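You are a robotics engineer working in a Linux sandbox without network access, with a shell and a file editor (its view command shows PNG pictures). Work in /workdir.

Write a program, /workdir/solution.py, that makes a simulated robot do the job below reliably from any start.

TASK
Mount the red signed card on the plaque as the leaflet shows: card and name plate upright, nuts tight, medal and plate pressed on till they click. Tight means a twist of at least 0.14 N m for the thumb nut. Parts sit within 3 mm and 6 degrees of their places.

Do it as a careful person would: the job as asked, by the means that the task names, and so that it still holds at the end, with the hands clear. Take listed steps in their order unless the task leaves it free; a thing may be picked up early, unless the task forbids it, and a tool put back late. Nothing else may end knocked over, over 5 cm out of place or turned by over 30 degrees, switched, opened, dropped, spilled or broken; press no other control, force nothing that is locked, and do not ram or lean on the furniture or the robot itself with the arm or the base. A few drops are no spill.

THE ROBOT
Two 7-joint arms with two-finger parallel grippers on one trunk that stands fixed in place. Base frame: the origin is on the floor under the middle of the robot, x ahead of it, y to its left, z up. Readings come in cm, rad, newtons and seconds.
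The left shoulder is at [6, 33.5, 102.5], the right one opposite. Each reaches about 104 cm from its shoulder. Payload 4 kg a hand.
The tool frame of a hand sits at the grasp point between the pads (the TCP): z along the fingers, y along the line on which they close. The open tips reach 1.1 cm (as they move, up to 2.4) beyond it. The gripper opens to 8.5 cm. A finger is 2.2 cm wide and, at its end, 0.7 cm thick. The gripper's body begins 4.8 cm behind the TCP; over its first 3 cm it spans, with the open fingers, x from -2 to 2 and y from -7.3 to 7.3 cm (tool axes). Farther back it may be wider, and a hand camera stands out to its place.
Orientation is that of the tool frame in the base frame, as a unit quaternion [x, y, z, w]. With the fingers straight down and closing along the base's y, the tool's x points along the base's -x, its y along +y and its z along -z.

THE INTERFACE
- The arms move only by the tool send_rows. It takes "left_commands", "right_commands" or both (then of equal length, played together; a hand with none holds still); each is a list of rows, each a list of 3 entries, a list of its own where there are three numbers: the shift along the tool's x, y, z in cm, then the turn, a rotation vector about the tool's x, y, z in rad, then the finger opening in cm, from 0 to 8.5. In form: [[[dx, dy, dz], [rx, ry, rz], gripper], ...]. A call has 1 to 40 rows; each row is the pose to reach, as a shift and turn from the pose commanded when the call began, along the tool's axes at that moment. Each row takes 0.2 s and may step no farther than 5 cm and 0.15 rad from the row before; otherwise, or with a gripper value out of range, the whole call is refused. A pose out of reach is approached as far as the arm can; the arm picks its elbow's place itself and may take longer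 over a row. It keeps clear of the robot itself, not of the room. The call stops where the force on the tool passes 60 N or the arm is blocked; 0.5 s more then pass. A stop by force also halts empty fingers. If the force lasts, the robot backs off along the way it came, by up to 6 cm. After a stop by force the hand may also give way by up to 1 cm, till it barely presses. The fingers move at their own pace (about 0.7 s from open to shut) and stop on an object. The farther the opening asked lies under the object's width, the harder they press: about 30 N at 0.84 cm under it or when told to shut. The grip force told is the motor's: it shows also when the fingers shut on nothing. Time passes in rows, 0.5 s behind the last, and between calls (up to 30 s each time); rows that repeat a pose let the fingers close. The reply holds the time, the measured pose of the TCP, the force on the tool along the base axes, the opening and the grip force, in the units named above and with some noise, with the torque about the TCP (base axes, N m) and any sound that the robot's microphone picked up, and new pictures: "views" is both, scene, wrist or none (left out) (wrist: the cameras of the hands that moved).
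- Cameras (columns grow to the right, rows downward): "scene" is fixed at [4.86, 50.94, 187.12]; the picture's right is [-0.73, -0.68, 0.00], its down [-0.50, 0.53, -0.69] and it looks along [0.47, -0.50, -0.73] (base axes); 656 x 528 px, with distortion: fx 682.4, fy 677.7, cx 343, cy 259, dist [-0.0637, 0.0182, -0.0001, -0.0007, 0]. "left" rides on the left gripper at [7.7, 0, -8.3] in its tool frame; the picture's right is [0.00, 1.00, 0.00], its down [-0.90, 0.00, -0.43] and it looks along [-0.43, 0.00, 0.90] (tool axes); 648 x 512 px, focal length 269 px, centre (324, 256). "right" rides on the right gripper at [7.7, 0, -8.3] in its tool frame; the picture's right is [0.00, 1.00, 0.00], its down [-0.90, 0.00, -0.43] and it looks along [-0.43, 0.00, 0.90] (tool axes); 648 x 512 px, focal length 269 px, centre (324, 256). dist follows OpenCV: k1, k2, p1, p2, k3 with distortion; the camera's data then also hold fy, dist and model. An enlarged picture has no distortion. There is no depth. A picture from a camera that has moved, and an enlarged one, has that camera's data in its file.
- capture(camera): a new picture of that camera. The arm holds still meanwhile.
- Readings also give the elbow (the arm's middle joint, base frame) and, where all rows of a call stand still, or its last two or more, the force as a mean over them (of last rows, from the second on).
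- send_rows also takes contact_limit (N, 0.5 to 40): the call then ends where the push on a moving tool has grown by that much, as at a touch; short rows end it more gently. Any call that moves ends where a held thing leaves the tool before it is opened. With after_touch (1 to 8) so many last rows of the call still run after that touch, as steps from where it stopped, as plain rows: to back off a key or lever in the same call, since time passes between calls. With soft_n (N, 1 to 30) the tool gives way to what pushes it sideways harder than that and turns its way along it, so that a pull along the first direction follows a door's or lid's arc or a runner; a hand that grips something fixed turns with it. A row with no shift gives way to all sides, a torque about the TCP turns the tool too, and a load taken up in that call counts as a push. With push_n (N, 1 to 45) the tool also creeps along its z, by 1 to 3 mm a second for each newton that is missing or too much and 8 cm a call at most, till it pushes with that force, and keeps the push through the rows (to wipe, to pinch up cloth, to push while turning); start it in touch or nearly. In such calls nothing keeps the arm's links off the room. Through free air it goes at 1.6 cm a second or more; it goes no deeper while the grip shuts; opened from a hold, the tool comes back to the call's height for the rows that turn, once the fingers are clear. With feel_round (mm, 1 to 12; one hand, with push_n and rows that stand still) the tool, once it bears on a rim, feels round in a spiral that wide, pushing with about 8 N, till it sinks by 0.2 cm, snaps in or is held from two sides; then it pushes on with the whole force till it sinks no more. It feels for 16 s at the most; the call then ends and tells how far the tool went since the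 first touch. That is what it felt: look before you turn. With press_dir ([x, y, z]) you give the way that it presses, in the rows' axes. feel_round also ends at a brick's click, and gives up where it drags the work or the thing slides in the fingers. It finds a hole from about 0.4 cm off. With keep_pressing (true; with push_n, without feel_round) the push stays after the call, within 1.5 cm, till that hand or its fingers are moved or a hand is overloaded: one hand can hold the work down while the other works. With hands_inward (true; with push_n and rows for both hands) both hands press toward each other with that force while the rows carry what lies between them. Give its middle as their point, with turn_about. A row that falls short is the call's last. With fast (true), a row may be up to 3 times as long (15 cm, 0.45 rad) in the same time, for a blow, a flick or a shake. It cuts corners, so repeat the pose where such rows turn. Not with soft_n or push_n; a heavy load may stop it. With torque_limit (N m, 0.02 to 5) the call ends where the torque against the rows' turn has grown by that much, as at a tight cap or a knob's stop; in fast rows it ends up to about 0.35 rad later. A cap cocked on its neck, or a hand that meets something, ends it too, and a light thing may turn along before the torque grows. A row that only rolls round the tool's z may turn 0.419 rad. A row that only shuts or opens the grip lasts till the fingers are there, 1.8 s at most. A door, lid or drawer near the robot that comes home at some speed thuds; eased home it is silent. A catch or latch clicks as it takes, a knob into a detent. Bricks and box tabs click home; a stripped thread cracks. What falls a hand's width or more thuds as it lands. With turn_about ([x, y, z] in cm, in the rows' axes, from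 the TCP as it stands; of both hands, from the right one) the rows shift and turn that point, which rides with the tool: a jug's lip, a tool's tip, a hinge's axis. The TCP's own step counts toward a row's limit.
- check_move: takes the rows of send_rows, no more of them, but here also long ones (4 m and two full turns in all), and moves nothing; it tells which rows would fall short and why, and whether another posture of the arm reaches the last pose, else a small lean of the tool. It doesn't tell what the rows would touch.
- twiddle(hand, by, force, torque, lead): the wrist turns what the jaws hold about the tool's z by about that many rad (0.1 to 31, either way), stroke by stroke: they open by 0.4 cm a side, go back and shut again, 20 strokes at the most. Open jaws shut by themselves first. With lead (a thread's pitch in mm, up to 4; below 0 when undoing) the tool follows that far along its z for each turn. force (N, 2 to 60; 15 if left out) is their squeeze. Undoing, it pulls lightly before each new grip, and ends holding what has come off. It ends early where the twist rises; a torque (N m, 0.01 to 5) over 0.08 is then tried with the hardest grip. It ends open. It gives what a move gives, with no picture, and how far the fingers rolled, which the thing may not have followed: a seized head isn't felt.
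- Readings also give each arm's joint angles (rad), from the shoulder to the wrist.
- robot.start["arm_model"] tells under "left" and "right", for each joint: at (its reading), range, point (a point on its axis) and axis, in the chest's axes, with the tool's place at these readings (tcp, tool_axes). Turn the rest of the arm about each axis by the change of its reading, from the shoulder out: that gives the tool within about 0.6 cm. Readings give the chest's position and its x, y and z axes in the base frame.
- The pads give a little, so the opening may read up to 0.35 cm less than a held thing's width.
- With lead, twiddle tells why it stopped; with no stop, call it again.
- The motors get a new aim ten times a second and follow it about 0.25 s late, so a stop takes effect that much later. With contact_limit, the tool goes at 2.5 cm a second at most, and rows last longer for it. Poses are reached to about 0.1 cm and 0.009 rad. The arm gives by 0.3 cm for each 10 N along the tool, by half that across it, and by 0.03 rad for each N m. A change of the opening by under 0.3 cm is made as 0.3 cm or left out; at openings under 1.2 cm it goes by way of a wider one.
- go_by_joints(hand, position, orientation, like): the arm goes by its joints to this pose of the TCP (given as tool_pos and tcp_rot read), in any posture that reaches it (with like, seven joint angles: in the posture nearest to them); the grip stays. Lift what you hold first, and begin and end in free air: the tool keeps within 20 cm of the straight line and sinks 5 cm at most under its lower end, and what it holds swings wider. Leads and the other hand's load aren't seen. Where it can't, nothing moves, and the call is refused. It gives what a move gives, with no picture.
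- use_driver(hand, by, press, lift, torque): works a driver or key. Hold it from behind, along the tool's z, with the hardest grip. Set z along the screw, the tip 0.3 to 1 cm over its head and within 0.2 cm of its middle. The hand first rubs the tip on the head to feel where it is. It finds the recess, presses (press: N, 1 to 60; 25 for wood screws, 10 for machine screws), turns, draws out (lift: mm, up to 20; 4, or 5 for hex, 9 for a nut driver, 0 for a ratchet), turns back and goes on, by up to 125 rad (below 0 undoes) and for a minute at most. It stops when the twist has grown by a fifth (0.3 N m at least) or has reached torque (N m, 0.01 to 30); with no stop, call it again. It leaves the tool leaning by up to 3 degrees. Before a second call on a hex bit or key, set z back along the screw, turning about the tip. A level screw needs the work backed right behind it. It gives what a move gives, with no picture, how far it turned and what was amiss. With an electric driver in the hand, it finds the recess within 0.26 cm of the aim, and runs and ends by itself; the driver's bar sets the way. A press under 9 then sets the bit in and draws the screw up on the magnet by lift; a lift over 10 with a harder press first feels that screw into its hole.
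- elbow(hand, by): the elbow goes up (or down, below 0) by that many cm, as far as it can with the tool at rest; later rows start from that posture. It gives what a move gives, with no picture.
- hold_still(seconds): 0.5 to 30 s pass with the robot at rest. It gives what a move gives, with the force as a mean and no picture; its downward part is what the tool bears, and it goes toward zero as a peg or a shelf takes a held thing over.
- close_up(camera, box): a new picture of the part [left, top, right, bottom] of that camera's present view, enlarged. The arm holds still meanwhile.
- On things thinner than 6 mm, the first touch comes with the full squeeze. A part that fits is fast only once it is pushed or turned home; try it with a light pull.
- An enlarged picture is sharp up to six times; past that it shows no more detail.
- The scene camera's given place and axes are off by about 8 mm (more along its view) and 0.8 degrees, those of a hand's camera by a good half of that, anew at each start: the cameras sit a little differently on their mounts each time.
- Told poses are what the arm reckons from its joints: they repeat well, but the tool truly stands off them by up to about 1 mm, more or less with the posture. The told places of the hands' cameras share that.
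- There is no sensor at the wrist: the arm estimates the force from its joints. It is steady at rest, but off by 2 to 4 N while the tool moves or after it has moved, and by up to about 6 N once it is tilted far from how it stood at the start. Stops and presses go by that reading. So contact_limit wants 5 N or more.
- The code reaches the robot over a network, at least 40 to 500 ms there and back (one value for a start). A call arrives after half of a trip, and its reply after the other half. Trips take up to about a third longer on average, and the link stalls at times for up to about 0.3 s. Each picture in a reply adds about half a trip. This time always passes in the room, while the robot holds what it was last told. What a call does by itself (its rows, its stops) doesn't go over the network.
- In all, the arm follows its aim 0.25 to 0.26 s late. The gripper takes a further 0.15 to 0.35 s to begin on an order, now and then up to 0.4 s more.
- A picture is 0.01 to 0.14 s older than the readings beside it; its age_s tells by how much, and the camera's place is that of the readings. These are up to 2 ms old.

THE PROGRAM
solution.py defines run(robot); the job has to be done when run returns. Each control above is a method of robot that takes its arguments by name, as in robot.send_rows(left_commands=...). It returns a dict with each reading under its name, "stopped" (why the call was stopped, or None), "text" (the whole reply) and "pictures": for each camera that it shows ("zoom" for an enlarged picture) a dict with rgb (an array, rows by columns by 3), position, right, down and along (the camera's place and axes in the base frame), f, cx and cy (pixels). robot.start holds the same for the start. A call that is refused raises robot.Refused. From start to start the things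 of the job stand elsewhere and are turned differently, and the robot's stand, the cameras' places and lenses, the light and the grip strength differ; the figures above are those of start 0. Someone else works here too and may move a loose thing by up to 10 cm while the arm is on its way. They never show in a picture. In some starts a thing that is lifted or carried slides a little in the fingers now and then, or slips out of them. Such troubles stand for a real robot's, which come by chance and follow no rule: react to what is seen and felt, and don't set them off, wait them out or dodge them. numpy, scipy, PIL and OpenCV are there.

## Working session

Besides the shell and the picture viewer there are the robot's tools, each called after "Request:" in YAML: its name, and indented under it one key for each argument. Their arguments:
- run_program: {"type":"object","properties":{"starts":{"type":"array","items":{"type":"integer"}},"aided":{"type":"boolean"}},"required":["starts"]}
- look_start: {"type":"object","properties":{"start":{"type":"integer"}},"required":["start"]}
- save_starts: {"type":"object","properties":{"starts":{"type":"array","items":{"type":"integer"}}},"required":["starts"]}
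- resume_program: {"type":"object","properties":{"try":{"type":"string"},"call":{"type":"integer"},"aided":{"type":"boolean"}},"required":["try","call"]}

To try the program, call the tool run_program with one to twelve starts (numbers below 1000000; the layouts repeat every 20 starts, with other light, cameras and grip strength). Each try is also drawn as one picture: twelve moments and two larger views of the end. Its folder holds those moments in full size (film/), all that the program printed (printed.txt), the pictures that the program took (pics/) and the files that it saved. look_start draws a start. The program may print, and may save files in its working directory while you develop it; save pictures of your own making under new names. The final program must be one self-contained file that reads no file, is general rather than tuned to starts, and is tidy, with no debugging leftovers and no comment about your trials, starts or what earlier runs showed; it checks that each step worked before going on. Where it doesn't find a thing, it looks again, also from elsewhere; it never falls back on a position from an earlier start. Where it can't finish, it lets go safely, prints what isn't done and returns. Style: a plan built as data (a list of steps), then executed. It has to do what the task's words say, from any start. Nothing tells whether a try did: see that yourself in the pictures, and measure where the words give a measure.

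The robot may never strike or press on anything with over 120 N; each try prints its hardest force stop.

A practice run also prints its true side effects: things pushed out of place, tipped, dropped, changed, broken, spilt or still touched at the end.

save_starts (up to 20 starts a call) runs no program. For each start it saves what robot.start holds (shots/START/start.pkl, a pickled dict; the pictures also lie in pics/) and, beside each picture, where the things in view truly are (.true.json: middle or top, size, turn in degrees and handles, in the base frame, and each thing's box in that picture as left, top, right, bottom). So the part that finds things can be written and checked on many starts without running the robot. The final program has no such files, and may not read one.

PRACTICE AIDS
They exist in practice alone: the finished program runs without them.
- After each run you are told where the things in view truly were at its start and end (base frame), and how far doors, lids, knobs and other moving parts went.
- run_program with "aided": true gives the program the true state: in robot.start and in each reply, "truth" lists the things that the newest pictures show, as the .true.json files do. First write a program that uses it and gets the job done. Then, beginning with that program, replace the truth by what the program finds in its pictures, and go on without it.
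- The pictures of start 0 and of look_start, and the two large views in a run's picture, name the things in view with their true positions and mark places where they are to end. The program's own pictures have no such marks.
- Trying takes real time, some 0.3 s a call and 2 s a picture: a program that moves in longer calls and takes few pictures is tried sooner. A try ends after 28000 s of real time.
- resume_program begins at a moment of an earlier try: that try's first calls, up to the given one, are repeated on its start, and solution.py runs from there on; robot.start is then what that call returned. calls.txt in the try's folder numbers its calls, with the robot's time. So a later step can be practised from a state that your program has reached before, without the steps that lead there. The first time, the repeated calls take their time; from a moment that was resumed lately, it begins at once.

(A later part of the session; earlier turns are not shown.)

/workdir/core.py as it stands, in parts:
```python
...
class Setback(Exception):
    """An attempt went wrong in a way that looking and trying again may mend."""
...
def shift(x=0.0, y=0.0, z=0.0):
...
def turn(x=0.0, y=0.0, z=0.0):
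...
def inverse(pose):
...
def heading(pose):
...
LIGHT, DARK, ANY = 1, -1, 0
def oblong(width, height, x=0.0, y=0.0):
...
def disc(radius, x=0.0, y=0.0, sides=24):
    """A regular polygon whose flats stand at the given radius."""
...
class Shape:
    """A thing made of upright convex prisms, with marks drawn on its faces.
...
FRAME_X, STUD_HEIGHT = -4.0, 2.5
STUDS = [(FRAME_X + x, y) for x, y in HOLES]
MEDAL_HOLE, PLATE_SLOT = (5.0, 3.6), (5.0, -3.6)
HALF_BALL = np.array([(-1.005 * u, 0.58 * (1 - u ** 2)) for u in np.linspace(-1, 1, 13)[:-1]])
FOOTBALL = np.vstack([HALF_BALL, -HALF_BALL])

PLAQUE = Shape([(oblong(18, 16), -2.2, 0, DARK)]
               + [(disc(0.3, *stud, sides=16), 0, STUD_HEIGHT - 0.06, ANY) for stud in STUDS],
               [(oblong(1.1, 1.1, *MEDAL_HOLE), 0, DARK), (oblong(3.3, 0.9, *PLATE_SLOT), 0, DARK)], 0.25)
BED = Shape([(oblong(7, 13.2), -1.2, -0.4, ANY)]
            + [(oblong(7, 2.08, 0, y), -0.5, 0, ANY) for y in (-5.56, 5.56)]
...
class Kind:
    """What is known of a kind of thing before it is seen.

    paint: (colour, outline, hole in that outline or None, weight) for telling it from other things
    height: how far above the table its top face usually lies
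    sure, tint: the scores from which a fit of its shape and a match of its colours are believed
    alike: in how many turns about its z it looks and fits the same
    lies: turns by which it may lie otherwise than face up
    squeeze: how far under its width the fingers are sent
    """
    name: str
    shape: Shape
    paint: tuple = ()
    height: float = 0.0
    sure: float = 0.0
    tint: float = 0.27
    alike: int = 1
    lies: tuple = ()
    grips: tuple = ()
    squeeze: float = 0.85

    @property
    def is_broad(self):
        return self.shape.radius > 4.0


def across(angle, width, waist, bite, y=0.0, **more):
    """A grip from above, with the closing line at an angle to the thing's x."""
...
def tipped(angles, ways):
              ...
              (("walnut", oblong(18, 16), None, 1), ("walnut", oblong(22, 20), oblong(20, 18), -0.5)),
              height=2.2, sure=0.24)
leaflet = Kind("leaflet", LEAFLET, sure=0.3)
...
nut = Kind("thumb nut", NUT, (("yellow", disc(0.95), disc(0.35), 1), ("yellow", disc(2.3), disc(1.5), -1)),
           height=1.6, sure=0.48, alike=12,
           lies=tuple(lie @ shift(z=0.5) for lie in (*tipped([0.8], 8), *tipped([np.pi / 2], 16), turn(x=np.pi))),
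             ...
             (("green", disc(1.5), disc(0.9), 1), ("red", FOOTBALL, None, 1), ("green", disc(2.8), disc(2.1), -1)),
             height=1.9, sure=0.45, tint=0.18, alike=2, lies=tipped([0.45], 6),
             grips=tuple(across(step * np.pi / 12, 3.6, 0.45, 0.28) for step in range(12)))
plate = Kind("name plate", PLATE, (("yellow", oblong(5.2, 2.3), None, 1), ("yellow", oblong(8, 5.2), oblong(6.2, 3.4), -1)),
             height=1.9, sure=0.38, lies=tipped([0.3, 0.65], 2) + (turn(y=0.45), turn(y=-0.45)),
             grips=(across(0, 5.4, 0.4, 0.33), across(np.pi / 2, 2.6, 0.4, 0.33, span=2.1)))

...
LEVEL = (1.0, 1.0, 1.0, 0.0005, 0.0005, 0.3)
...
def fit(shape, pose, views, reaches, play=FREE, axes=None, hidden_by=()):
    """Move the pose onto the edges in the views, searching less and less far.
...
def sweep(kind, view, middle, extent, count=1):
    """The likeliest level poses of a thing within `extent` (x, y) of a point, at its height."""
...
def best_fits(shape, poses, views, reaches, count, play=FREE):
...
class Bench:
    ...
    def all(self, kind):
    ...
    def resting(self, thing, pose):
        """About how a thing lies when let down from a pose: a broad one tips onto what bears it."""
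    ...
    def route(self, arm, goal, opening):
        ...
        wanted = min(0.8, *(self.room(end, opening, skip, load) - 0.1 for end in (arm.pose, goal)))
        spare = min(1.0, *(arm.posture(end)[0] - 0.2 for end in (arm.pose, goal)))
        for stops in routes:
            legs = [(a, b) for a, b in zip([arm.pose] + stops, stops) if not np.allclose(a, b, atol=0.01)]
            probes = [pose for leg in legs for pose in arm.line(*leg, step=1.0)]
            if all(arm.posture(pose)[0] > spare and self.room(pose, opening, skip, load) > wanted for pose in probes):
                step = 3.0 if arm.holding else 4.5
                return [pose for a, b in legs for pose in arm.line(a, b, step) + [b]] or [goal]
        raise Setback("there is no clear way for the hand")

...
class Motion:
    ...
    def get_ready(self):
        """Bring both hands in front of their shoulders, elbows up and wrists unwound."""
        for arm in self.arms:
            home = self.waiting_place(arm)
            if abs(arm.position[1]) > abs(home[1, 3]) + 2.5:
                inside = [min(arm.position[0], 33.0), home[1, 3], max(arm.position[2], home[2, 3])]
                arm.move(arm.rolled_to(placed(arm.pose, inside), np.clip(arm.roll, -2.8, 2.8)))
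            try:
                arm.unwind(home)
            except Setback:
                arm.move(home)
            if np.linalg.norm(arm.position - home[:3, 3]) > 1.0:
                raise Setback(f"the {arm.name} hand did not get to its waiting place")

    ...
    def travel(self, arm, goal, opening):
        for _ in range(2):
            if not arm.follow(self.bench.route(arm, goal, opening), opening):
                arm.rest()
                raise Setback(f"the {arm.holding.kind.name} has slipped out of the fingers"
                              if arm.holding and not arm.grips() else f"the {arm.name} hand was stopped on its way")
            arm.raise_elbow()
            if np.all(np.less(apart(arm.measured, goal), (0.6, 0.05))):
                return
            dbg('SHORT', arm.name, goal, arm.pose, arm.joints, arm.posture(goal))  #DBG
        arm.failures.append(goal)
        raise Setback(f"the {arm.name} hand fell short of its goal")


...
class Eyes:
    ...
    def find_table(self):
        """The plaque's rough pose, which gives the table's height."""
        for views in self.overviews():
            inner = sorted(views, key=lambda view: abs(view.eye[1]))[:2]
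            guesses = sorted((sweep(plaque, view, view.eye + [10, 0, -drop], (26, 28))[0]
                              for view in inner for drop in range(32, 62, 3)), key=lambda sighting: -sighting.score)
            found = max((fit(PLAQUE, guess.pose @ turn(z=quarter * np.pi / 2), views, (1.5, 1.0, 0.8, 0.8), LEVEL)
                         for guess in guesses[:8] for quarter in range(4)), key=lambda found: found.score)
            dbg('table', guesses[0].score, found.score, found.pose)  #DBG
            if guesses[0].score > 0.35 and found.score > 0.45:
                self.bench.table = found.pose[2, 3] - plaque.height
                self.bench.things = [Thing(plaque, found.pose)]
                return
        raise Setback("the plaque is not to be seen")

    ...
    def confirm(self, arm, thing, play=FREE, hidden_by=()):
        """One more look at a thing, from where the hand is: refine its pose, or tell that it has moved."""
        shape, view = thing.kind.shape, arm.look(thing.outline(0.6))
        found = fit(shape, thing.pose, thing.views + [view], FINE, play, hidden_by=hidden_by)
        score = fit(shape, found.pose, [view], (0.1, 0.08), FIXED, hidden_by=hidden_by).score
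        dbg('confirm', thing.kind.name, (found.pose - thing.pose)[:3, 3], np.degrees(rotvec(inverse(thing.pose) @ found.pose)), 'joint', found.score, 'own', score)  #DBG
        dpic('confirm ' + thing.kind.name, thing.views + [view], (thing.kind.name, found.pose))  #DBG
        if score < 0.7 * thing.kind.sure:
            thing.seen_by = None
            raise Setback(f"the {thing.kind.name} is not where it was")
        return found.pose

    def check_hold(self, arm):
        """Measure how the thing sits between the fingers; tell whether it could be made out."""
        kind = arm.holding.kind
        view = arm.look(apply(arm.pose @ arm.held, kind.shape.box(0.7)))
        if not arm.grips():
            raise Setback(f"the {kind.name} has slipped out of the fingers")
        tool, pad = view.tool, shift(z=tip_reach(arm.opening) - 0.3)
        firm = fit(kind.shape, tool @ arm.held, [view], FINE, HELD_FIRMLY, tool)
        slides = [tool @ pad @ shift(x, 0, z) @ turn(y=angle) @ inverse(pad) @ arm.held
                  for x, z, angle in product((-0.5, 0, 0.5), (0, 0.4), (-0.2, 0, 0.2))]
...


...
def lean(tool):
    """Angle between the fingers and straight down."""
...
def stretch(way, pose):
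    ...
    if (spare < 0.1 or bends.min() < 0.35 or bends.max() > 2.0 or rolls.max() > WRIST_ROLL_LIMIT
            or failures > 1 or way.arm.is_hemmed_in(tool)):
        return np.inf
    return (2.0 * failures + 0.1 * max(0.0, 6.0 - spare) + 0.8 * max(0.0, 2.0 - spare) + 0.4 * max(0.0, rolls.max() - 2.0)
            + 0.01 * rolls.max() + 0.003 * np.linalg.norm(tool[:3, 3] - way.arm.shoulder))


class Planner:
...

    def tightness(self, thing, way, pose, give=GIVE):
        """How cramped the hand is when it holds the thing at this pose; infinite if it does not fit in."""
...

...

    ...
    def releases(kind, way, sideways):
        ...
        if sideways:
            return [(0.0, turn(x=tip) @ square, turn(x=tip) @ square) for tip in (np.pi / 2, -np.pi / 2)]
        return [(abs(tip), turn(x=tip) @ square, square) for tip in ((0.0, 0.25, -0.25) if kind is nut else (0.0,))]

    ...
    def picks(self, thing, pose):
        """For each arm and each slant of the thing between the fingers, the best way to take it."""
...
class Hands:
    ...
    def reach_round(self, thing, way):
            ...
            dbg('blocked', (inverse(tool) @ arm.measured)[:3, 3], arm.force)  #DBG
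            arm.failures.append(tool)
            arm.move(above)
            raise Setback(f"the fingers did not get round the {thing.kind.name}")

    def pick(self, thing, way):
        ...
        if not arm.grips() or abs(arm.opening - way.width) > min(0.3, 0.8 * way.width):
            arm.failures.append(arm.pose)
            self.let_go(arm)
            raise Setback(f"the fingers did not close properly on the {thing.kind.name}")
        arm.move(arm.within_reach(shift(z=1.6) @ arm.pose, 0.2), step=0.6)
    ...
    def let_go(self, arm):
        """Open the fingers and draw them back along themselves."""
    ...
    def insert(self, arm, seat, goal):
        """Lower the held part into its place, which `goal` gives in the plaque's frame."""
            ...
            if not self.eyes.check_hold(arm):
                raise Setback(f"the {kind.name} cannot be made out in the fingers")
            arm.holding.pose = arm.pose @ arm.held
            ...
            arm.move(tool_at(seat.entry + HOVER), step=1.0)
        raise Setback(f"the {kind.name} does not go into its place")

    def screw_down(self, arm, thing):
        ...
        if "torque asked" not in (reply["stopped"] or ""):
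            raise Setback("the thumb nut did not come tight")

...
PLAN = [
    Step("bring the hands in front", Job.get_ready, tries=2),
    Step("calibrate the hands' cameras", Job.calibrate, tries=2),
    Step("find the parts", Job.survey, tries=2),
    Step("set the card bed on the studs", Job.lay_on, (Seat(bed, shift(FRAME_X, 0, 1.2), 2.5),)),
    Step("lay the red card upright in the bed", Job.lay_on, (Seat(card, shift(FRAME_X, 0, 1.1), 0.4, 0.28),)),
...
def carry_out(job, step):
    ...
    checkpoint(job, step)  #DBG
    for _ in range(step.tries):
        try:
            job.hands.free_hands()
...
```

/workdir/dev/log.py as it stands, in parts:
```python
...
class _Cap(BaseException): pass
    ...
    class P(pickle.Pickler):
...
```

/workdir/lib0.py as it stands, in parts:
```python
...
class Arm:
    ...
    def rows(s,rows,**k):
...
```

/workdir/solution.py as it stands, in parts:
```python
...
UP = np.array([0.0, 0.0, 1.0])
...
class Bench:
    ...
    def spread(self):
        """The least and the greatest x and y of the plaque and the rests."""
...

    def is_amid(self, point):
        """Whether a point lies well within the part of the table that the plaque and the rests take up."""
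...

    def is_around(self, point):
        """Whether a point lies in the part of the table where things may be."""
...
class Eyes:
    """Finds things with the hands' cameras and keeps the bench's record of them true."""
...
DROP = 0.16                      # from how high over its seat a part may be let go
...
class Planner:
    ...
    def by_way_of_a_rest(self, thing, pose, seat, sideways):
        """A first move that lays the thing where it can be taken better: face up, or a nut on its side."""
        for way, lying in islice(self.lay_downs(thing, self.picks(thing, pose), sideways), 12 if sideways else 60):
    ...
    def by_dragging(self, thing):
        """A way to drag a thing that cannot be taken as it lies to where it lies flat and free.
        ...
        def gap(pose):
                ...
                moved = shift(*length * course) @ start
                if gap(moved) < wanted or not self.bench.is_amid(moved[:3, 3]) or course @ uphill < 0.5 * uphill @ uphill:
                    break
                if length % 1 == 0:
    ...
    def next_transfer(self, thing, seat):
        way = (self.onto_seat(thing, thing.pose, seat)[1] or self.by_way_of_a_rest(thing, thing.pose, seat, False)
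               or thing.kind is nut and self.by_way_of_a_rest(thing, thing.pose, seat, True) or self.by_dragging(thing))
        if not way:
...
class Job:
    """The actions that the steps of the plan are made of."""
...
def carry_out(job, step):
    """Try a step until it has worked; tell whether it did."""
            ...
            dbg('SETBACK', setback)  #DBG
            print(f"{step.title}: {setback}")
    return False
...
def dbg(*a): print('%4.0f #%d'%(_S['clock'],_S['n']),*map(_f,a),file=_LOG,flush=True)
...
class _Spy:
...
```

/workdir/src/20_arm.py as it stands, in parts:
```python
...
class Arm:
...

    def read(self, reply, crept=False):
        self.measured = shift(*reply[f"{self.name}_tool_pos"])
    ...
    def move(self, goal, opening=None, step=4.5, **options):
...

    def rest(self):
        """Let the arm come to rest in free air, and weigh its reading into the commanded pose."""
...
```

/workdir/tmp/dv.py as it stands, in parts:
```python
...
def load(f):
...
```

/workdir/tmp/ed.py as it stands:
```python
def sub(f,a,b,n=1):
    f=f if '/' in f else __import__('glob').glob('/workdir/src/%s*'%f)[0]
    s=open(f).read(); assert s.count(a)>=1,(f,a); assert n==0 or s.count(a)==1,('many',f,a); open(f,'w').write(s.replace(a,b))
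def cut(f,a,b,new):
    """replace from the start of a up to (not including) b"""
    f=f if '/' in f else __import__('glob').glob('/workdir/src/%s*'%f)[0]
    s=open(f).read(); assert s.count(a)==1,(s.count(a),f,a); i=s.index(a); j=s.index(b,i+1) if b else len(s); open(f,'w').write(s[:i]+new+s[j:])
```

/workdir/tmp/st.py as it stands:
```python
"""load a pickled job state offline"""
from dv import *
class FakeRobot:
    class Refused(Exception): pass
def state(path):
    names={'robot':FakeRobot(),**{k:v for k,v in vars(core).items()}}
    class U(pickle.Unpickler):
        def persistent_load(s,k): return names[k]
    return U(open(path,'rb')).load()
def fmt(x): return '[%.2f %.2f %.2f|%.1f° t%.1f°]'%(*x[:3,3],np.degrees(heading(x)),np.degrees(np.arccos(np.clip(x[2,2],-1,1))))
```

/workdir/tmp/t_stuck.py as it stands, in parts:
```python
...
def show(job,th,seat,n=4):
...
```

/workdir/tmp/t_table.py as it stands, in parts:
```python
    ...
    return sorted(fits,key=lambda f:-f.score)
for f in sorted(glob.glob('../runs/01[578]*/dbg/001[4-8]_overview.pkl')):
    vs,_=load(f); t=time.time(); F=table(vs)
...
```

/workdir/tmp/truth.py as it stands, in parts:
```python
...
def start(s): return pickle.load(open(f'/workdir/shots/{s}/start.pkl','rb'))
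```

```bash
cd /workdir && python - <<'EOF'
import sys; sys.path.insert(0,'tmp')
from ed import *
sub('30',"PLAQUE = Shape([(oblong(18, 16), -2.2, 0, DARK)]","PLAQUE = Shape([(oblong(18, 16), -2.2, 0, ANY)]")
sub('30',"""               [(oblong(1.1, 1.1, *MEDAL_HOLE), 0, DARK), (oblong(3.3, 0.9, *PLATE_SLOT), 0, DARK)], 0.25)""",
"""               [(oblong(18, 16), 0, ANY), (oblong(1.1, 1.1, *MEDAL_HOLE), 0, DARK),
                (oblong(3.3, 0.9, *PLATE_SLOT), 0, DARK)], 0.25)""")
sub('35',"height=2.2, sure=0.24)","height=2.2, sure=0.33)")
EOF
./build.py; cd tmp; sed -i "s|'../runs/01\[578\]\*/dbg/001\[4-8\]_overview.pkl'|'../runs/01[89]*/dbg/001[4-8]_overview.pkl'|" t_table.py; (python t_table.py > t1.txt &  python t_meas.py walnut > t2.txt; wait); cat t1.txt t2.txt
```

```text
018_start80 0.68:0.7/-89 0.64:3.1/-90 0.60:3.4/90 0.60:1.3/90 0.59:-2.5/1 0.57:2.5/-90 8.6s
018_start81 0.82:0.4/-97 0.81:0.4/-97 0.69:0.4/83 0.63:0.6/83 0.62:0.7/83 0.60:-2.4/173 10.6s
018_start82 0.77:-0.4/-98 0.64:-0.3/82 0.59:-4.0/172 0.58:-4.0/-8 0.58:-3.7/-8 0.57:1.4/82 9.9s
018_start83 0.81:0.8/-174 0.69:0.8/6 0.63:5.3/96 0.62:5.4/-84 0.61:6.1/96 0.55:14.4/-178 9.7s
018_start84 0.78:1.1/-86 0.78:1.1/-86 0.68:1.1/94 0.67:1.1/94 0.60:-2.5/-175 0.58:-2.4/4 10.6s
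018_start85 0.78:-0.2/-89 0.76:-0.2/-89 0.71:0.9/-89 0.66:7.3/-89 0.65:0.9/91 0.64:1.3/91 8.3s
018_start86 0.76:-1.4/-91 0.69:-0.2/-91 0.65:-1.4/89 0.61:-3.3/179 0.61:-3.3/-1 0.60:-3.8/-1 9.2s
018_start87 0.76:0.3/-92 0.76:0.3/-92 0.64:0.6/88 0.61:-0.4/-1 0.60:12.2/-180 0.59:4.4/90 9.1s
018_start88 0.82:0.3/-96 0.82:0.3/-96 0.80:1.0/-96 0.71:0.3/84 0.71:0.3/84 0.70:0.9/84 10.0s
018_start89 0.76:-0.1/-91 0.76:-0.1/-91 0.63:-0.0/89 0.62:-0.0/89 0.61:0.5/-91 0.60:-3.8/179 10.2s
018_start90 0.79:0.4/95 0.79:0.3/95 0.68:0.3/-85 0.68:0.3/-85 0.55:-4.5/-175 0.54:-2.5/-175 8.0s
018_start91 0.79:0.0/-86 0.67:1.2/-86 0.63:0.9/94 0.59:-2.9/-176 0.58:5.9/93 0.57:5.1/-88 9.1s
019_start81 0.82:0.4/-97 0.81:0.4/-97 0.80:0.4/-97 0.64:0.6/83 0.61:0.2/-97 0.60:1.0/83 7.8s
019_start82 0.77:-0.3/-98 0.63:-0.3/82 0.58:1.4/-98 0.55:-2.9/172 0.53:-4.1/172 0.52:-0.3/171 9.4s
019_start85 0.77:-0.2/-89 0.76:-0.2/-89 0.71:0.8/-89 0.66:7.3/-89 0.64:0.8/91 0.64:-0.2/91 8.7s
019_start88 0.82:0.3/-96 0.82:0.3/-96 0.78:0.8/-96 0.70:1.0/84 0.70:0.4/84 0.60:-2.6/-6 10.9s
019_start92 0.83:-0.4/-4 0.83:-0.4/-4 0.69:-0.4/176 0.65:-0.4/176 0.61:4.4/-94 0.60:4.3/86 10.9s
019_start93 0.77:-0.1/-95 0.74:0.5/-95 0.65:-0.1/85 0.56:15.7/90 0.54:15.4/-90 0.54:5.2/89 11.3s
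019_start94 0.82:-0.9/-3 0.74:0.1/-3 0.64:-0.8/177 0.62:0.9/-2 0.59:1.0/178 0.57:6.7/-3 10.0s
019_start95 0.76:-1.5/-91 0.65:-1.5/89 0.63:-0.6/-90 0.57:-3.9/179 0.57:-5.0/-1 0.56:4.8/91 8.3s
019_start96 0.71:-0.6/-93 0.61:2.9/-91 0.60:-3.3/180 0.60:3.0/-90 0.60:2.4/89 0.59:1.0/88 9.6s
019_start97 0.79:0.7/173 0.77:0.0/173 0.66:0.8/-7 0.57:11.3/-97 0.55:7.6/-2 0.55:2.0/83 8.9s
019_start98 0.76:1.0/86 0.76:1.0/86 0.74:1.0/86 0.65:1.1/-94 0.64:1.7/-94 0.60:-2.4/-4 8.8s
019_start99 0.81:0.1/-93 0.81:0.1/-93 0.70:0.1/87 0.70:0.1/87 0.66:1.2/-93 0.58:-2.8/177 9.7s
walnut plaque 24 score [0.496 0.576 0.581 0.591] sweep [0.545 0.557 0.56  0.563] med err [0.014 0.004 0.026 0.13 ] t 2.1
```

```bash
cd /workdir/tmp; cat > t_table.py <<'EOF'
from dv import *
studs=[(disc(0.3, *stud, sides=16), 0, STUD_HEIGHT - 0.06, ANY) for stud in STUDS]
holes=[(oblong(1.1, 1.1, *MEDAL_HOLE), 0, DARK), (oblong(3.3, 0.9, *PLATE_SLOT), 0, DARK)]
S={'old':Shape([(oblong(18, 16), -2.2, 0, DARK)]+studs,holes,.25),
   'dark+top':Shape([(oblong(18, 16), -2.2, 0, DARK)]+studs,holes+[(oblong(18,16),0,ANY)],.25),'new':PLAQUE}
fs=sorted(glob.glob('../runs/018*/dbg/001[4-8]_overview.pkl')+glob.glob('../runs/019_start9[2-9]/dbg/001[4-8]_overview.pkl'))
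for f in fs[int(sys.argv[1])::2]:
    views,_=load(f); t=time.time()
    inner = sorted(views, key=lambda view: abs(view.eye[1]))[:2]
    guesses=[sweep(plaque, view, view.eye + [10, 0, -drop], (26, 28))[0] for view in inner for drop in range(32, 62, 3)]
    guesses=sorted(guesses,key=lambda g:-g.score)[:8]; o=[]
    for k,s,re in [(k,s,(1.5, 1.0, 0.8, 0.8)) for k,s in S.items()]+[('new2',PLAQUE,(1.5,1.0,.8,.6,.5))]:
        F=sorted([fit(s, g.pose@turn(z=q*np.pi/2), views, re, LEVEL) for g in guesses for q in range(4)],key=lambda f:-f.score)
        wrong=[x for x in F if abs(x.pose[2,3]-95.2)>2.0]
        o.append('%s %.2f:%.1f w%.2f'%(k,F[0].score,F[0].pose[2,3]-95.2,wrong[0].score if wrong else 0))
    print(f[8:19],'g %.1f'%(guesses[0].pose[2,3]-95.2),*o,sep=' | ',flush=True)
EOF
(python t_table.py 0 > t1.txt &  python t_table.py 1 > t2.txt; wait); sort t1.txt t2.txt
```

```text
018_start80 | g 4.2 | old 0.72:0.1 w0.61 | dark+top 0.68:0.8 w0.63 | new 0.68:0.7 w0.64 | new2 0.62:0.4 w0.60
018_start81 | g 1.3 | old 0.73:0.4 w0.59 | dark+top 0.76:0.5 w0.59 | new 0.82:0.4 w0.63 | new2 0.78:0.4 w0.58
018_start82 | g 1.3 | old 0.74:-0.5 w0.57 | dark+top 0.75:-0.3 w0.59 | new 0.77:-0.4 w0.59 | new2 0.76:-0.4 w0.53
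018_start83 | g 1.3 | old 0.84:0.7 w0.58 | dark+top 0.81:0.8 w0.62 | new 0.81:0.8 w0.63 | new2 0.80:0.8 w0.58
018_start84 | g 1.2 | old 0.74:1.2 w0.54 | dark+top 0.76:1.1 w0.59 | new 0.78:1.1 w0.60 | new2 0.75:1.1 w0.55
018_start85 | g 1.3 | old 0.75:-0.2 w0.62 | dark+top 0.74:-0.2 w0.67 | new 0.78:-0.2 w0.67 | new2 0.79:-0.3 w0.65
018_start86 | g 1.4 | old 0.70:-0.5 w0.58 | dark+top 0.70:-1.4 w0.62 | new 0.76:-1.4 w0.61 | new2 0.74:-0.8 w0.58
018_start87 | g 1.2 | old 0.79:0.2 w0.55 | dark+top 0.76:0.3 w0.57 | new 0.76:0.3 w0.60 | new2 0.72:0.3 w0.57
018_start88 | g 1.3 | old 0.74:0.1 w0.53 | dark+top 0.77:0.3 w0.59 | new 0.82:0.3 w0.59 | new2 0.79:0.3 w0.54
018_start89 | g 4.3 | old 0.78:-0.2 w0.59 | dark+top 0.75:-0.1 w0.62 | new 0.76:-0.1 w0.63 | new2 0.74:-0.1 w0.58
018_start90 | g 1.2 | old 0.82:0.3 w0.51 | dark+top 0.79:0.4 w0.53 | new 0.79:0.4 w0.55 | new2 0.76:0.4 w0.50
018_start91 | g 4.3 | old 0.75:0.0 w0.55 | dark+top 0.76:0.0 w0.60 | new 0.79:0.0 w0.60 | new2 0.76:0.0 w0.52
019_start92 | g 1.3 | old 0.70:-0.4 w0.47 | dark+top 0.76:-0.4 w0.54 | new 0.83:-0.4 w0.61 | new2 0.82:-0.4 w0.55
019_start93 | g 1.3 | old 0.76:-0.3 w0.51 | dark+top 0.75:-0.1 w0.55 | new 0.77:-0.1 w0.56 | new2 0.75:-0.1 w0.48
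019_start94 | g -1.8 | old 0.74:-1.0 w0.53 | dark+top 0.77:-0.9 w0.57 | new 0.82:-0.9 w0.63 | new2 0.79:-0.9 w0.57
019_start95 | g -1.7 | old 0.78:-1.5 w0.53 | dark+top 0.76:-1.4 w0.57 | new 0.76:-1.5 w0.57 | new2 0.74:-1.1 w0.53
019_start96 | g 1.2 | old 0.72:-0.8 w0.56 | dark+top 0.70:-0.6 w0.61 | new 0.71:-0.6 w0.61 | new2 0.65:-0.6 w0.53
019_start97 | g 1.3 | old 0.69:-0.0 w0.50 | dark+top 0.72:0.0 w0.53 | new 0.79:0.7 w0.57 | new2 0.75:0.6 w0.51
019_start98 | g 1.3 | old 0.77:1.1 w0.58 | dark+top 0.75:1.0 w0.60 | new 0.76:1.0 w0.60 | new2 0.75:0.9 w0.57
019_start99 | g 1.2 | old 0.82:-0.0 w0.53 | dark+top 0.81:0.1 w0.57 | new 0.81:0.1 w0.58 | new2 0.76:0.1 w0.50
```

```bash
cd /workdir && python - <<'EOF'
import sys; sys.path.insert(0,'tmp')
from ed import *
cut('30',"PLAQUE = Shape(","BED = Shape(",'''STUD_SOLIDS = [(disc(0.3, *stud, sides=16), 0, STUD_HEIGHT - 0.06, ANY) for stud in STUDS]
PLAQUE_HOLES = [(oblong(1.1, 1.1, *MEDAL_HOLE), 0, DARK), (oblong(3.3, 0.9, *PLATE_SLOT), 0, DARK)]

# From afar the plaque is simply darker than the table; close by, its gloss can make it lighter.
PLAQUE_AFAR = Shape([(oblong(18, 16), -2.2, 0, DARK), *STUD_SOLIDS], PLAQUE_HOLES, 0.25)
PLAQUE = Shape([(oblong(18, 16), -2.2, 0, ANY), *STUD_SOLIDS], [(oblong(18, 16), 0, ANY), *PLAQUE_HOLES], 0.25)
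''')
sub('30',"FOOTBALL = np.vstack([HALF_BALL, -HALF_BALL])\n\n","FOOTBALL = np.vstack([HALF_BALL, -HALF_BALL])\n")
sub('70',"""            found = max((fit(PLAQUE, guess.pose @ turn(z=quarter * np.pi / 2), views, (1.5, 1.0, 0.8, 0.8), LEVEL)
                         for guess in guesses[:8] for quarter in range(4)), key=lambda found: found.score)
""","""            poses = [guess.pose @ turn(z=quarter * np.pi / 2) for guess in guesses[:8] for quarter in range(4)]
            found = best_fits(PLAQUE_AFAR, poses, views, (1.5, 1.0, 0.8, 0.8), 1, LEVEL)[0]
""")
# diversification
sub('20',"""    def read(self, reply, crept=False):""","""    def fail(self, reason, pose=None):
        \"\"\"A setback whose tool pose (if not given, the present one) is noted, so that the next try differs.\"\"\"
        self.failures.append(self.pose if pose is None else pose)
        return Setback(reason)

    def read(self, reply, crept=False):""")
sub('60',"""        arm.failures.append(goal)
        raise Setback(f"the {arm.name} hand fell short of its goal")""","""        raise arm.fail(f"the {arm.name} hand fell short of its goal", goal)""")
sub('60',"""                raise Setback(f"the {arm.holding.kind.name} has slipped out of the fingers"
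                              if arm.holding and not arm.grips() else f"the {arm.name} hand was stopped on its way")""",
"""                arm.expect_load()
                raise arm.fail(f"the {arm.name} hand was stopped on its way", goal)""")
sub('60',"""        raise Setback("there is no clear way for the hand")""","""        raise arm.fail(f"there is no clear way for the {arm.name} hand", goal)""")
sub('20',"""    def rest(self):""","""    def expect_load(self):
        if self.holding and not self.grips():
            raise Setback(f"the {self.holding.kind.name} has slipped out of the fingers")

    def rest(self):""")
sub('70',"""        if not arm.grips():
            raise Setback(f"the {kind.name} has slipped out of the fingers")
""","""        arm.expect_load()
""")
sub('70',"""raise Setback(f"the {thing.kind.name} is not where it was")""","""raise arm.fail(f"the {thing.kind.name} is not where it was")""")
sub('90',"""            if not arm.grips():
                raise Setback(f"the {kind.name} has slipped out of the fingers")
""","""            arm.expect_load()
""")
sub('90',"""            arm.failures.append(tool)
            arm.move(above)
            raise Setback(f"the fingers did not get round the {thing.kind.name}")""","""            arm.move(above)
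            raise arm.fail(f"the fingers did not get round the {thing.kind.name}", tool)""")
sub('90',"""            arm.failures.append(arm.pose)
            self.let_go(arm)
            raise Setback(f"the fingers did not close properly on the {thing.kind.name}")""","""            tool = arm.pose
            self.let_go(arm)
            raise arm.fail(f"the fingers did not close properly on the {thing.kind.name}", tool)""")
sub('90','raise Setback(f"the {kind.name} cannot be made out','raise arm.fail(f"the {kind.name} cannot be made out')
sub('90','raise Setback(f"the {kind.name} does not go into its place")','raise arm.fail(f"the {kind.name} does not go into its place")')
sub('90','raise Setback("the thumb nut did not come tight")','raise arm.fail("the thumb nut did not come tight")')
sub('80',"or failures > 1 or","or failures > 2 or")
sub('80',"""    return (2.0 * failures + 0.1 * max(0.0, 6.0 - spare) + 0.8 * max(0.0, 2.0 - spare) + 0.4 * max(0.0, rolls.max() - 2.0)
            + 0.01""","""    return (0.8 * failures ** 2 + 0.1 * max(0.0, 6.0 - spare) + 0.8 * max(0.0, 2.0 - spare)
            + 0.4 * max(0.0, rolls.max() - 2.0) + 0.01""")
sub('80',"""            for arm in self.arms:
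                arm.failures.clear()
""","""            self.forget_failures()
""")
sub('80',"""    def tightness(self, thing""","""    def forget_failures(self):
        for arm in self.arms:
            arm.failures.clear()

    def tightness(self, thing""")
sub('95',"""    for _ in range(step.tries):
        try:""","""    job.planner.forget_failures()
    for _ in range(step.tries):
        try:""")
# flipping of the plate and the medal
sub('35',"""             height=1.9, sure=0.45, tint=0.18, alike=2, lies=tipped([0.45], 6),
             grips=tuple(across(step * np.pi / 12, 3.6, 0.45, 0.28) for step in range(12)))""",
"""             height=1.9, sure=0.45, tint=0.18, alike=2, lies=tipped([0.45], 6), tips=(1.1,),
             grips=tuple(across(step * np.pi / 12, 3.6, 0.45, 0.28, pitches=24) for step in range(12)))""")
sub('35',"""             height=1.9, sure=0.38, lies=tipped([0.3, 0.65], 2) + (turn(y=0.45), turn(y=-0.45)),
             grips=(across(0, 5.4, 0.4, 0.33), across""","""             height=1.9, sure=0.38, tips=(1.1,),
             lies=(*tipped([0.3, 0.65], 2), turn(y=0.45), turn(y=-0.45),
                   *(lie @ shift(z=0.5) for lie in (*tipped([np.pi / 2], 2), turn(x=np.pi)))),
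             grips=(across(0, 5.4, 0.4, 0.33, pitches=24), across""")
sub('35',"height=1.6, sure=0.48, alike=12,","height=1.6, sure=0.48, alike=12, tips=(0.25,),")
sub('35',"""    squeeze: how far under""","""    tips: slopes at which it may be let go and still topples face up
    squeeze: how far under""")
sub('35',"""    grips: tuple = ()
    squeeze""","""    tips: tuple = ()
    grips: tuple = ()
    squeeze""")
sub('80',"for tip in ((0.0, 0.25, -0.25) if kind is nut else (0.0,))]","for tip in (0.0, *kind.tips, *np.negative(kind.tips))]")
EOF
./build.py; cat > tmp/t_flip.py <<'EOF'
from t_stuck import *
import glob
for s in sys.argv[1:]:
  job=state(glob.glob(f'../runs/019_start{s}/state_10_*.pkl')[0]); B=job.bench
  for kind,step in ((medal,10),(plate,11)):
    th=B.all(kind)[0]; home=th.pose
    for lie in (turn(x=np.pi),turn(x=np.pi/2)):
        th.pose=B.resting(th,shift(*home[:3,3])@turn(z=heading(home))@lie); print(s,kind.name,fmt(th.pose)); show(job,th,PLAN[step].arguments[0],1)
    th.pose=home
EOF
cd tmp; python t_flip.py 92 93 99
```

```text
92 medal [28.23 -22.05 93.78|73.4° t180.0°]
  FAIL there is no way to take the medal as it lies 6.5s
92 medal [28.23 -22.05 95.58|73.4° t90.0°]
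   right relay w 3.6 pick [28.55 -22.14 97.45|-16.6° t157.5°] goal [30.96 -30.04 95.72|90.8° t63.0°] tool [30.41 -30.05 97.54|0.8° t175.5°] 3.1s
     lies [30.96 -30.04 95.72|90.8° t63.0°]
92 name plate [52.27 -38.44 92.98|72.6° t180.0°]
  FAIL there is no way to take the name plate as it lies 0.5s
92 name plate [52.27 -38.44 94.28|72.6° t90.0°]
   right relay w 5.4 pick [51.88 -38.32 95.97|-17.4° t180.0°] goal [33.76 -30.00 95.29|150.8° t63.0°] tool [33.21 -30.99 96.62|60.8° t153.0°] 0.5s
     lies [33.76 -30.00 95.27|150.8° t63.0°]
93 medal [41.22 -24.79 93.78|148.1° t180.0°]
   right drag w 0.0 pick [41.22 -24.79 97.69|-31.9° t180.0°] goal [39.56 -27.29 93.78|148.1° t180.0°] tool [39.56 -27.29 97.69|-31.9° t180.0°] 7.8s
     lies [39.56 -27.29 93.78|148.1° t180.0°]
93 medal [41.22 -24.79 95.58|148.1° t90.0°]
   left final w 3.6 pick [42.07 -23.43 96.39|-121.9° t127.5°] goal [53.18 -7.43 95.99|85.0° t0.1°] tool [52.36 -7.36 97.59|174.9° t142.5°] 0.6s
93 name plate [61.91 -34.43 92.97|99.1° t180.0°]
  FAIL there is no way to take the name plate as it lies 0.4s
93 name plate [61.91 -34.43 94.27|99.1° t90.0°]
   right relay w 5.4 pick [61.51 -34.49 95.97|9.1° t180.0°] goal [43.11 13.62 95.28|149.9° t63.0°] tool [42.55 12.65 96.61|59.9° t153.0°] 1.8s
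     lies [43.11 13.62 95.27|149.9° t63.0°]
99 medal [50.52 -15.32 94.88|35.0° t180.0°]
   right relay w 3.6 pick [49.39 -16.68 96.68|-130.0° t127.5°] goal [48.08 -21.21 95.73|-29.3° t63.1°] tool [46.87 -19.13 96.49|-59.6° t115.6°] 4.8s
     lies [48.08 -21.21 95.71|-29.3° t63.1°]
99 medal [50.52 -15.32 96.27|35.0° t90.0°]
   right final w 3.6 pick [51.47 -16.67 97.49|125.0° t120.0°] goal [55.67 -4.53 95.95|87.5° t0.2°] tool [54.47 -4.48 97.60|177.5° t150.2°] 0.7s
99 name plate [58.78 -35.12 92.96|135.4° t180.0°]
  FAIL there is no way to take the name plate as it lies 0.6s
99 name plate [58.78 -35.12 94.26|135.4° t90.0°]
   right relay w 5.4 pick [58.96 -34.94 95.83|45.4° t157.5°] goal [50.88 -21.20 95.28|120.2° t63.1°] tool [50.46 -21.45 96.79|30.2° t175.6°] 0.8s
     lies [50.88 -21.20 95.27|120.2° t63.1°]
```

```bash
cd /workdir && sed -i 's/tips=(1.1,)/tips=(1.1, 1.3)/' src/35_kinds.py && ./build.py && cd tmp && python - <<'EOF'
from t_stuck import *
import glob
for s in (92,93,99):
  job=state(glob.glob(f'../runs/019_start{s}/state_10_*.pkl')[0]); B=job.bench; P=job.planner
  for kind,step in ((medal,10),(plate,11)):
    th=B.all(kind)[0]; home=th.pose
    th.pose=B.resting(th,shift(*home[:3,3])@turn(z=heading(home))@turn(x=np.pi)); print(s,kind.name,fmt(th.pose))
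    print('   picks lean',sorted({round(np.degrees(lean(th.pose@inverse(w.held)))) for c,w in P.picks(th,th.pose)}))
    show(job,th,PLAN[step].arguments[0],1)
    th.pose=home
EOF
```

```text
92 medal [28.23 -22.05 93.78|73.4° t180.0°]
   picks lean [0, 8, 15, 23, 30, 38, 45, 52, 60]
   right relay w 3.6 pick [28.78 -23.06 96.23|-61.6° t135.0°] goal [33.76 -30.00 95.72|15.8° t74.5°] tool [32.40 -27.71 96.17|-59.3° t119.5°] 6.1s
     lies [33.76 -30.00 95.61|15.8° t74.5°]
92 name plate [52.27 -38.44 92.98|72.6° t180.0°]
   picks lean [0, 8, 15, 23]
  FAIL there is no way to take the name plate as it lies 0.2s
93 medal [41.22 -24.79 93.78|148.1° t180.0°]
   picks lean [0, 8, 15, 23, 30, 38, 45, 53]
   right relay w 3.6 pick [42.06 -24.01 96.23|43.1° t135.0°] goal [44.27 -27.11 95.72|24.9° t74.6°] tool [42.98 -24.78 96.17|-61.0° t119.6°] 6.3s
     lies [44.27 -27.11 95.70|24.9° t74.6°]
93 name plate [61.91 -34.43 92.97|99.1° t180.0°]
   picks lean [0, 8, 15, 23, 30, 53]
  FAIL there is no way to take the name plate as it lies 0.4s
99 medal [50.52 -15.32 94.88|35.0° t180.0°]
   picks lean [0, 8, 15, 23, 30, 38, 45, 52, 53, 60, 68]
   right relay w 3.6 pick [49.60 -16.42 96.76|-130.0° t135.0°] goal [50.88 -21.20 95.71|-14.8° t74.6°] tool [49.78 -19.31 96.59|-59.6° t119.6°] 5.2s
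     lies [50.88 -21.20 95.69|-14.8° t74.6°]
99 name plate [58.78 -35.12 92.96|135.4° t180.0°]
   picks lean [0, 8, 15, 23, 30]
  FAIL there is no way to take the name plate as it lies 0.7s
```

```bash
cd /workdir && python - <<'EOF'
import sys; sys.path.insert(0,'tmp')
from ed import *
sub('80',"""               or thing.kind is nut and self.by_way_of_a_rest(thing, thing.pose, seat, True) or self.by_dragging(thing))""",
"""               or thing.kind in (nut, plate) and self.by_way_of_a_rest(thing, thing.pose, seat, True)
               or self.by_dragging(thing))""")
sub('80',"face up, or a nut on its side.","face up, or else on its side.")
EOF
./build.py; cat > dev/stress.py <<'EOF'
# practice only: lets parts fall at random moments, to exercise the recovery
import random,zlib
_rng=random.Random(zlib.crc32(os.getcwd().encode())); _S['cap']=2300
_BUDGET={'card bed':2,'red card':2,'cover':2,'thumb nut':3,'medal':3,'name plate':3}
_J={}
_spy_get=_Spy.__getattr__
def _truth(r):
    t=r.get('truth'); t=t.get('things') if isinstance(t,dict) else t
    return t or []
def _get(s,name):
    call=_spy_get(s,name)
    if name=='close_up':
        def look(**k):
            r=call(**k); _J['truth']=_truth(r); return r
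        return look
    if name!='send_rows' or 'job' not in _J: return call
    def send(**k):
        key=[x for x in k if x.endswith('_commands')][0]; arm=[a for a in _J['job'].motion.arms if key.startswith(a.name)][0]; rows=k[key]
        if arm.holding and len(k)==1 and len(rows)>=4 and _BUDGET.get(arm.holding.kind.name,0)>0 and _J.get('free',0)<=0 and _rng.random()<min(.75,len(rows)/16):
            _BUDGET[arm.holding.kind.name]-=1; i=_rng.randrange(len(rows)); g=rows[0][2]
            cut=[list(r) for r in (rows+[rows[-1]]*3)[:i+3]]
            for r in cut[i:]: r[2]=min(8.5,arm.width+1.0)
            call(**{key:cut}); r=call(**{key:[[[0,0,0],[0,0,0],min(8.5,arm.width+1.0)]]})
            r['stopped']='the held thing left the tool'; r[arm.name+'_grasp_force']=0.1; arm.grip=min(8.5,arm.width+1.0)
            dbg('FORCED DROP',arm.holding.kind.name,'row',i,'of',len(rows),'tool',np.array(r[arm.name+'_tool_pos']))
            return r
        return call(**k)
    return send
_Spy.__getattr__=_get
_NAMES={'card bed':'card bed','red card':'signed card','cover':'acrylic cover','thumb nut':'thumb nut','medal':'football medal','name plate':'name plate'}
_inspect=Eyes.inspect
def _insp(self,thing,point,arm=None):
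    ok=_inspect(self,thing,point,arm)
    T=[t for t in _J.get('truth',[]) if t['name']==_NAMES.get(thing.kind.name) and 'centre' in t]
    if T and _S['clock']>0:
        t=min(T,key=lambda t:np.linalg.norm(np.subtract(t['centre'],point))); dbg('      truth',ok,t['centre'],'yaw',t.get('yaw'),'tilt',t.get('tilt'))
    return ok
Eyes.inspect=_insp
def _run(robot):
    job=Job(robot)
    for index,step in enumerate(PLAN):
        if index in (7,8,9): continue
        if index==3: _J['job']=job
        if not carry_out(job,step):
            dbg('GAVE UP'); print('GAVE UP',step.title)
            if index<3: return
            if index<6:
                _BUDGET['thumb nut']=0
                for step in PLAN[10:]: carry_out(job,step)
                return
EOF
./build.py dev/stress.py; sed -i 's/print(f"{step.title}: {setback}")/pass/' solution.py; python -c "import solution" ; rm -f log.txt; cd tmp; python t_flip.py 92 99 | grep -A1 "plate.*t180"
```

```text
92 name plate [52.27 -38.44 92.98|72.6° t180.0°]
  FAIL there is no way to take the name plate as it lies 0.7s
--
99 name plate [58.78 -35.12 92.96|135.4° t180.0°]
   right relay w 5.4 pick [59.08 -34.81 95.31|45.4° t150.0°] goal [51.29 28.10 95.36|120.3° t90.1°] tool [49.26 26.92 95.79|30.4° t120.1°] 2.6s
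```

```bash
cd /workdir && python - <<'EOF'
import sys; sys.path.insert(0,'tmp')
from ed import *
cut('60',"    def is_amid(self","    def is_around(",'''    def astray(self, point):
        """How far a point lies outside the part of the table that the plaque and the rests take up."""
        low, high = self.spread()
        return np.linalg.norm(point[:2] - np.clip(point[:2], low + 1.5, high - 1.5))

''')
sub('80',"""                if gap(moved) < wanted or not self.bench.is_amid(moved[:3, 3]) or course @ uphill < 0.5 * uphill @ uphill:
""","""                if (gap(moved) < wanted or course @ uphill < 0.5 * uphill @ uphill
                        or self.bench.astray(moved[:3, 3]) > self.bench.astray(start[:3, 3])):
""")
EOF
./build.py dev/stress.py; sed -i 's/print(f"{step.title}: {setback}")/pass/' solution.py; python -c "import solution" ; rm -f log.txt
```

```text
(no output)
```

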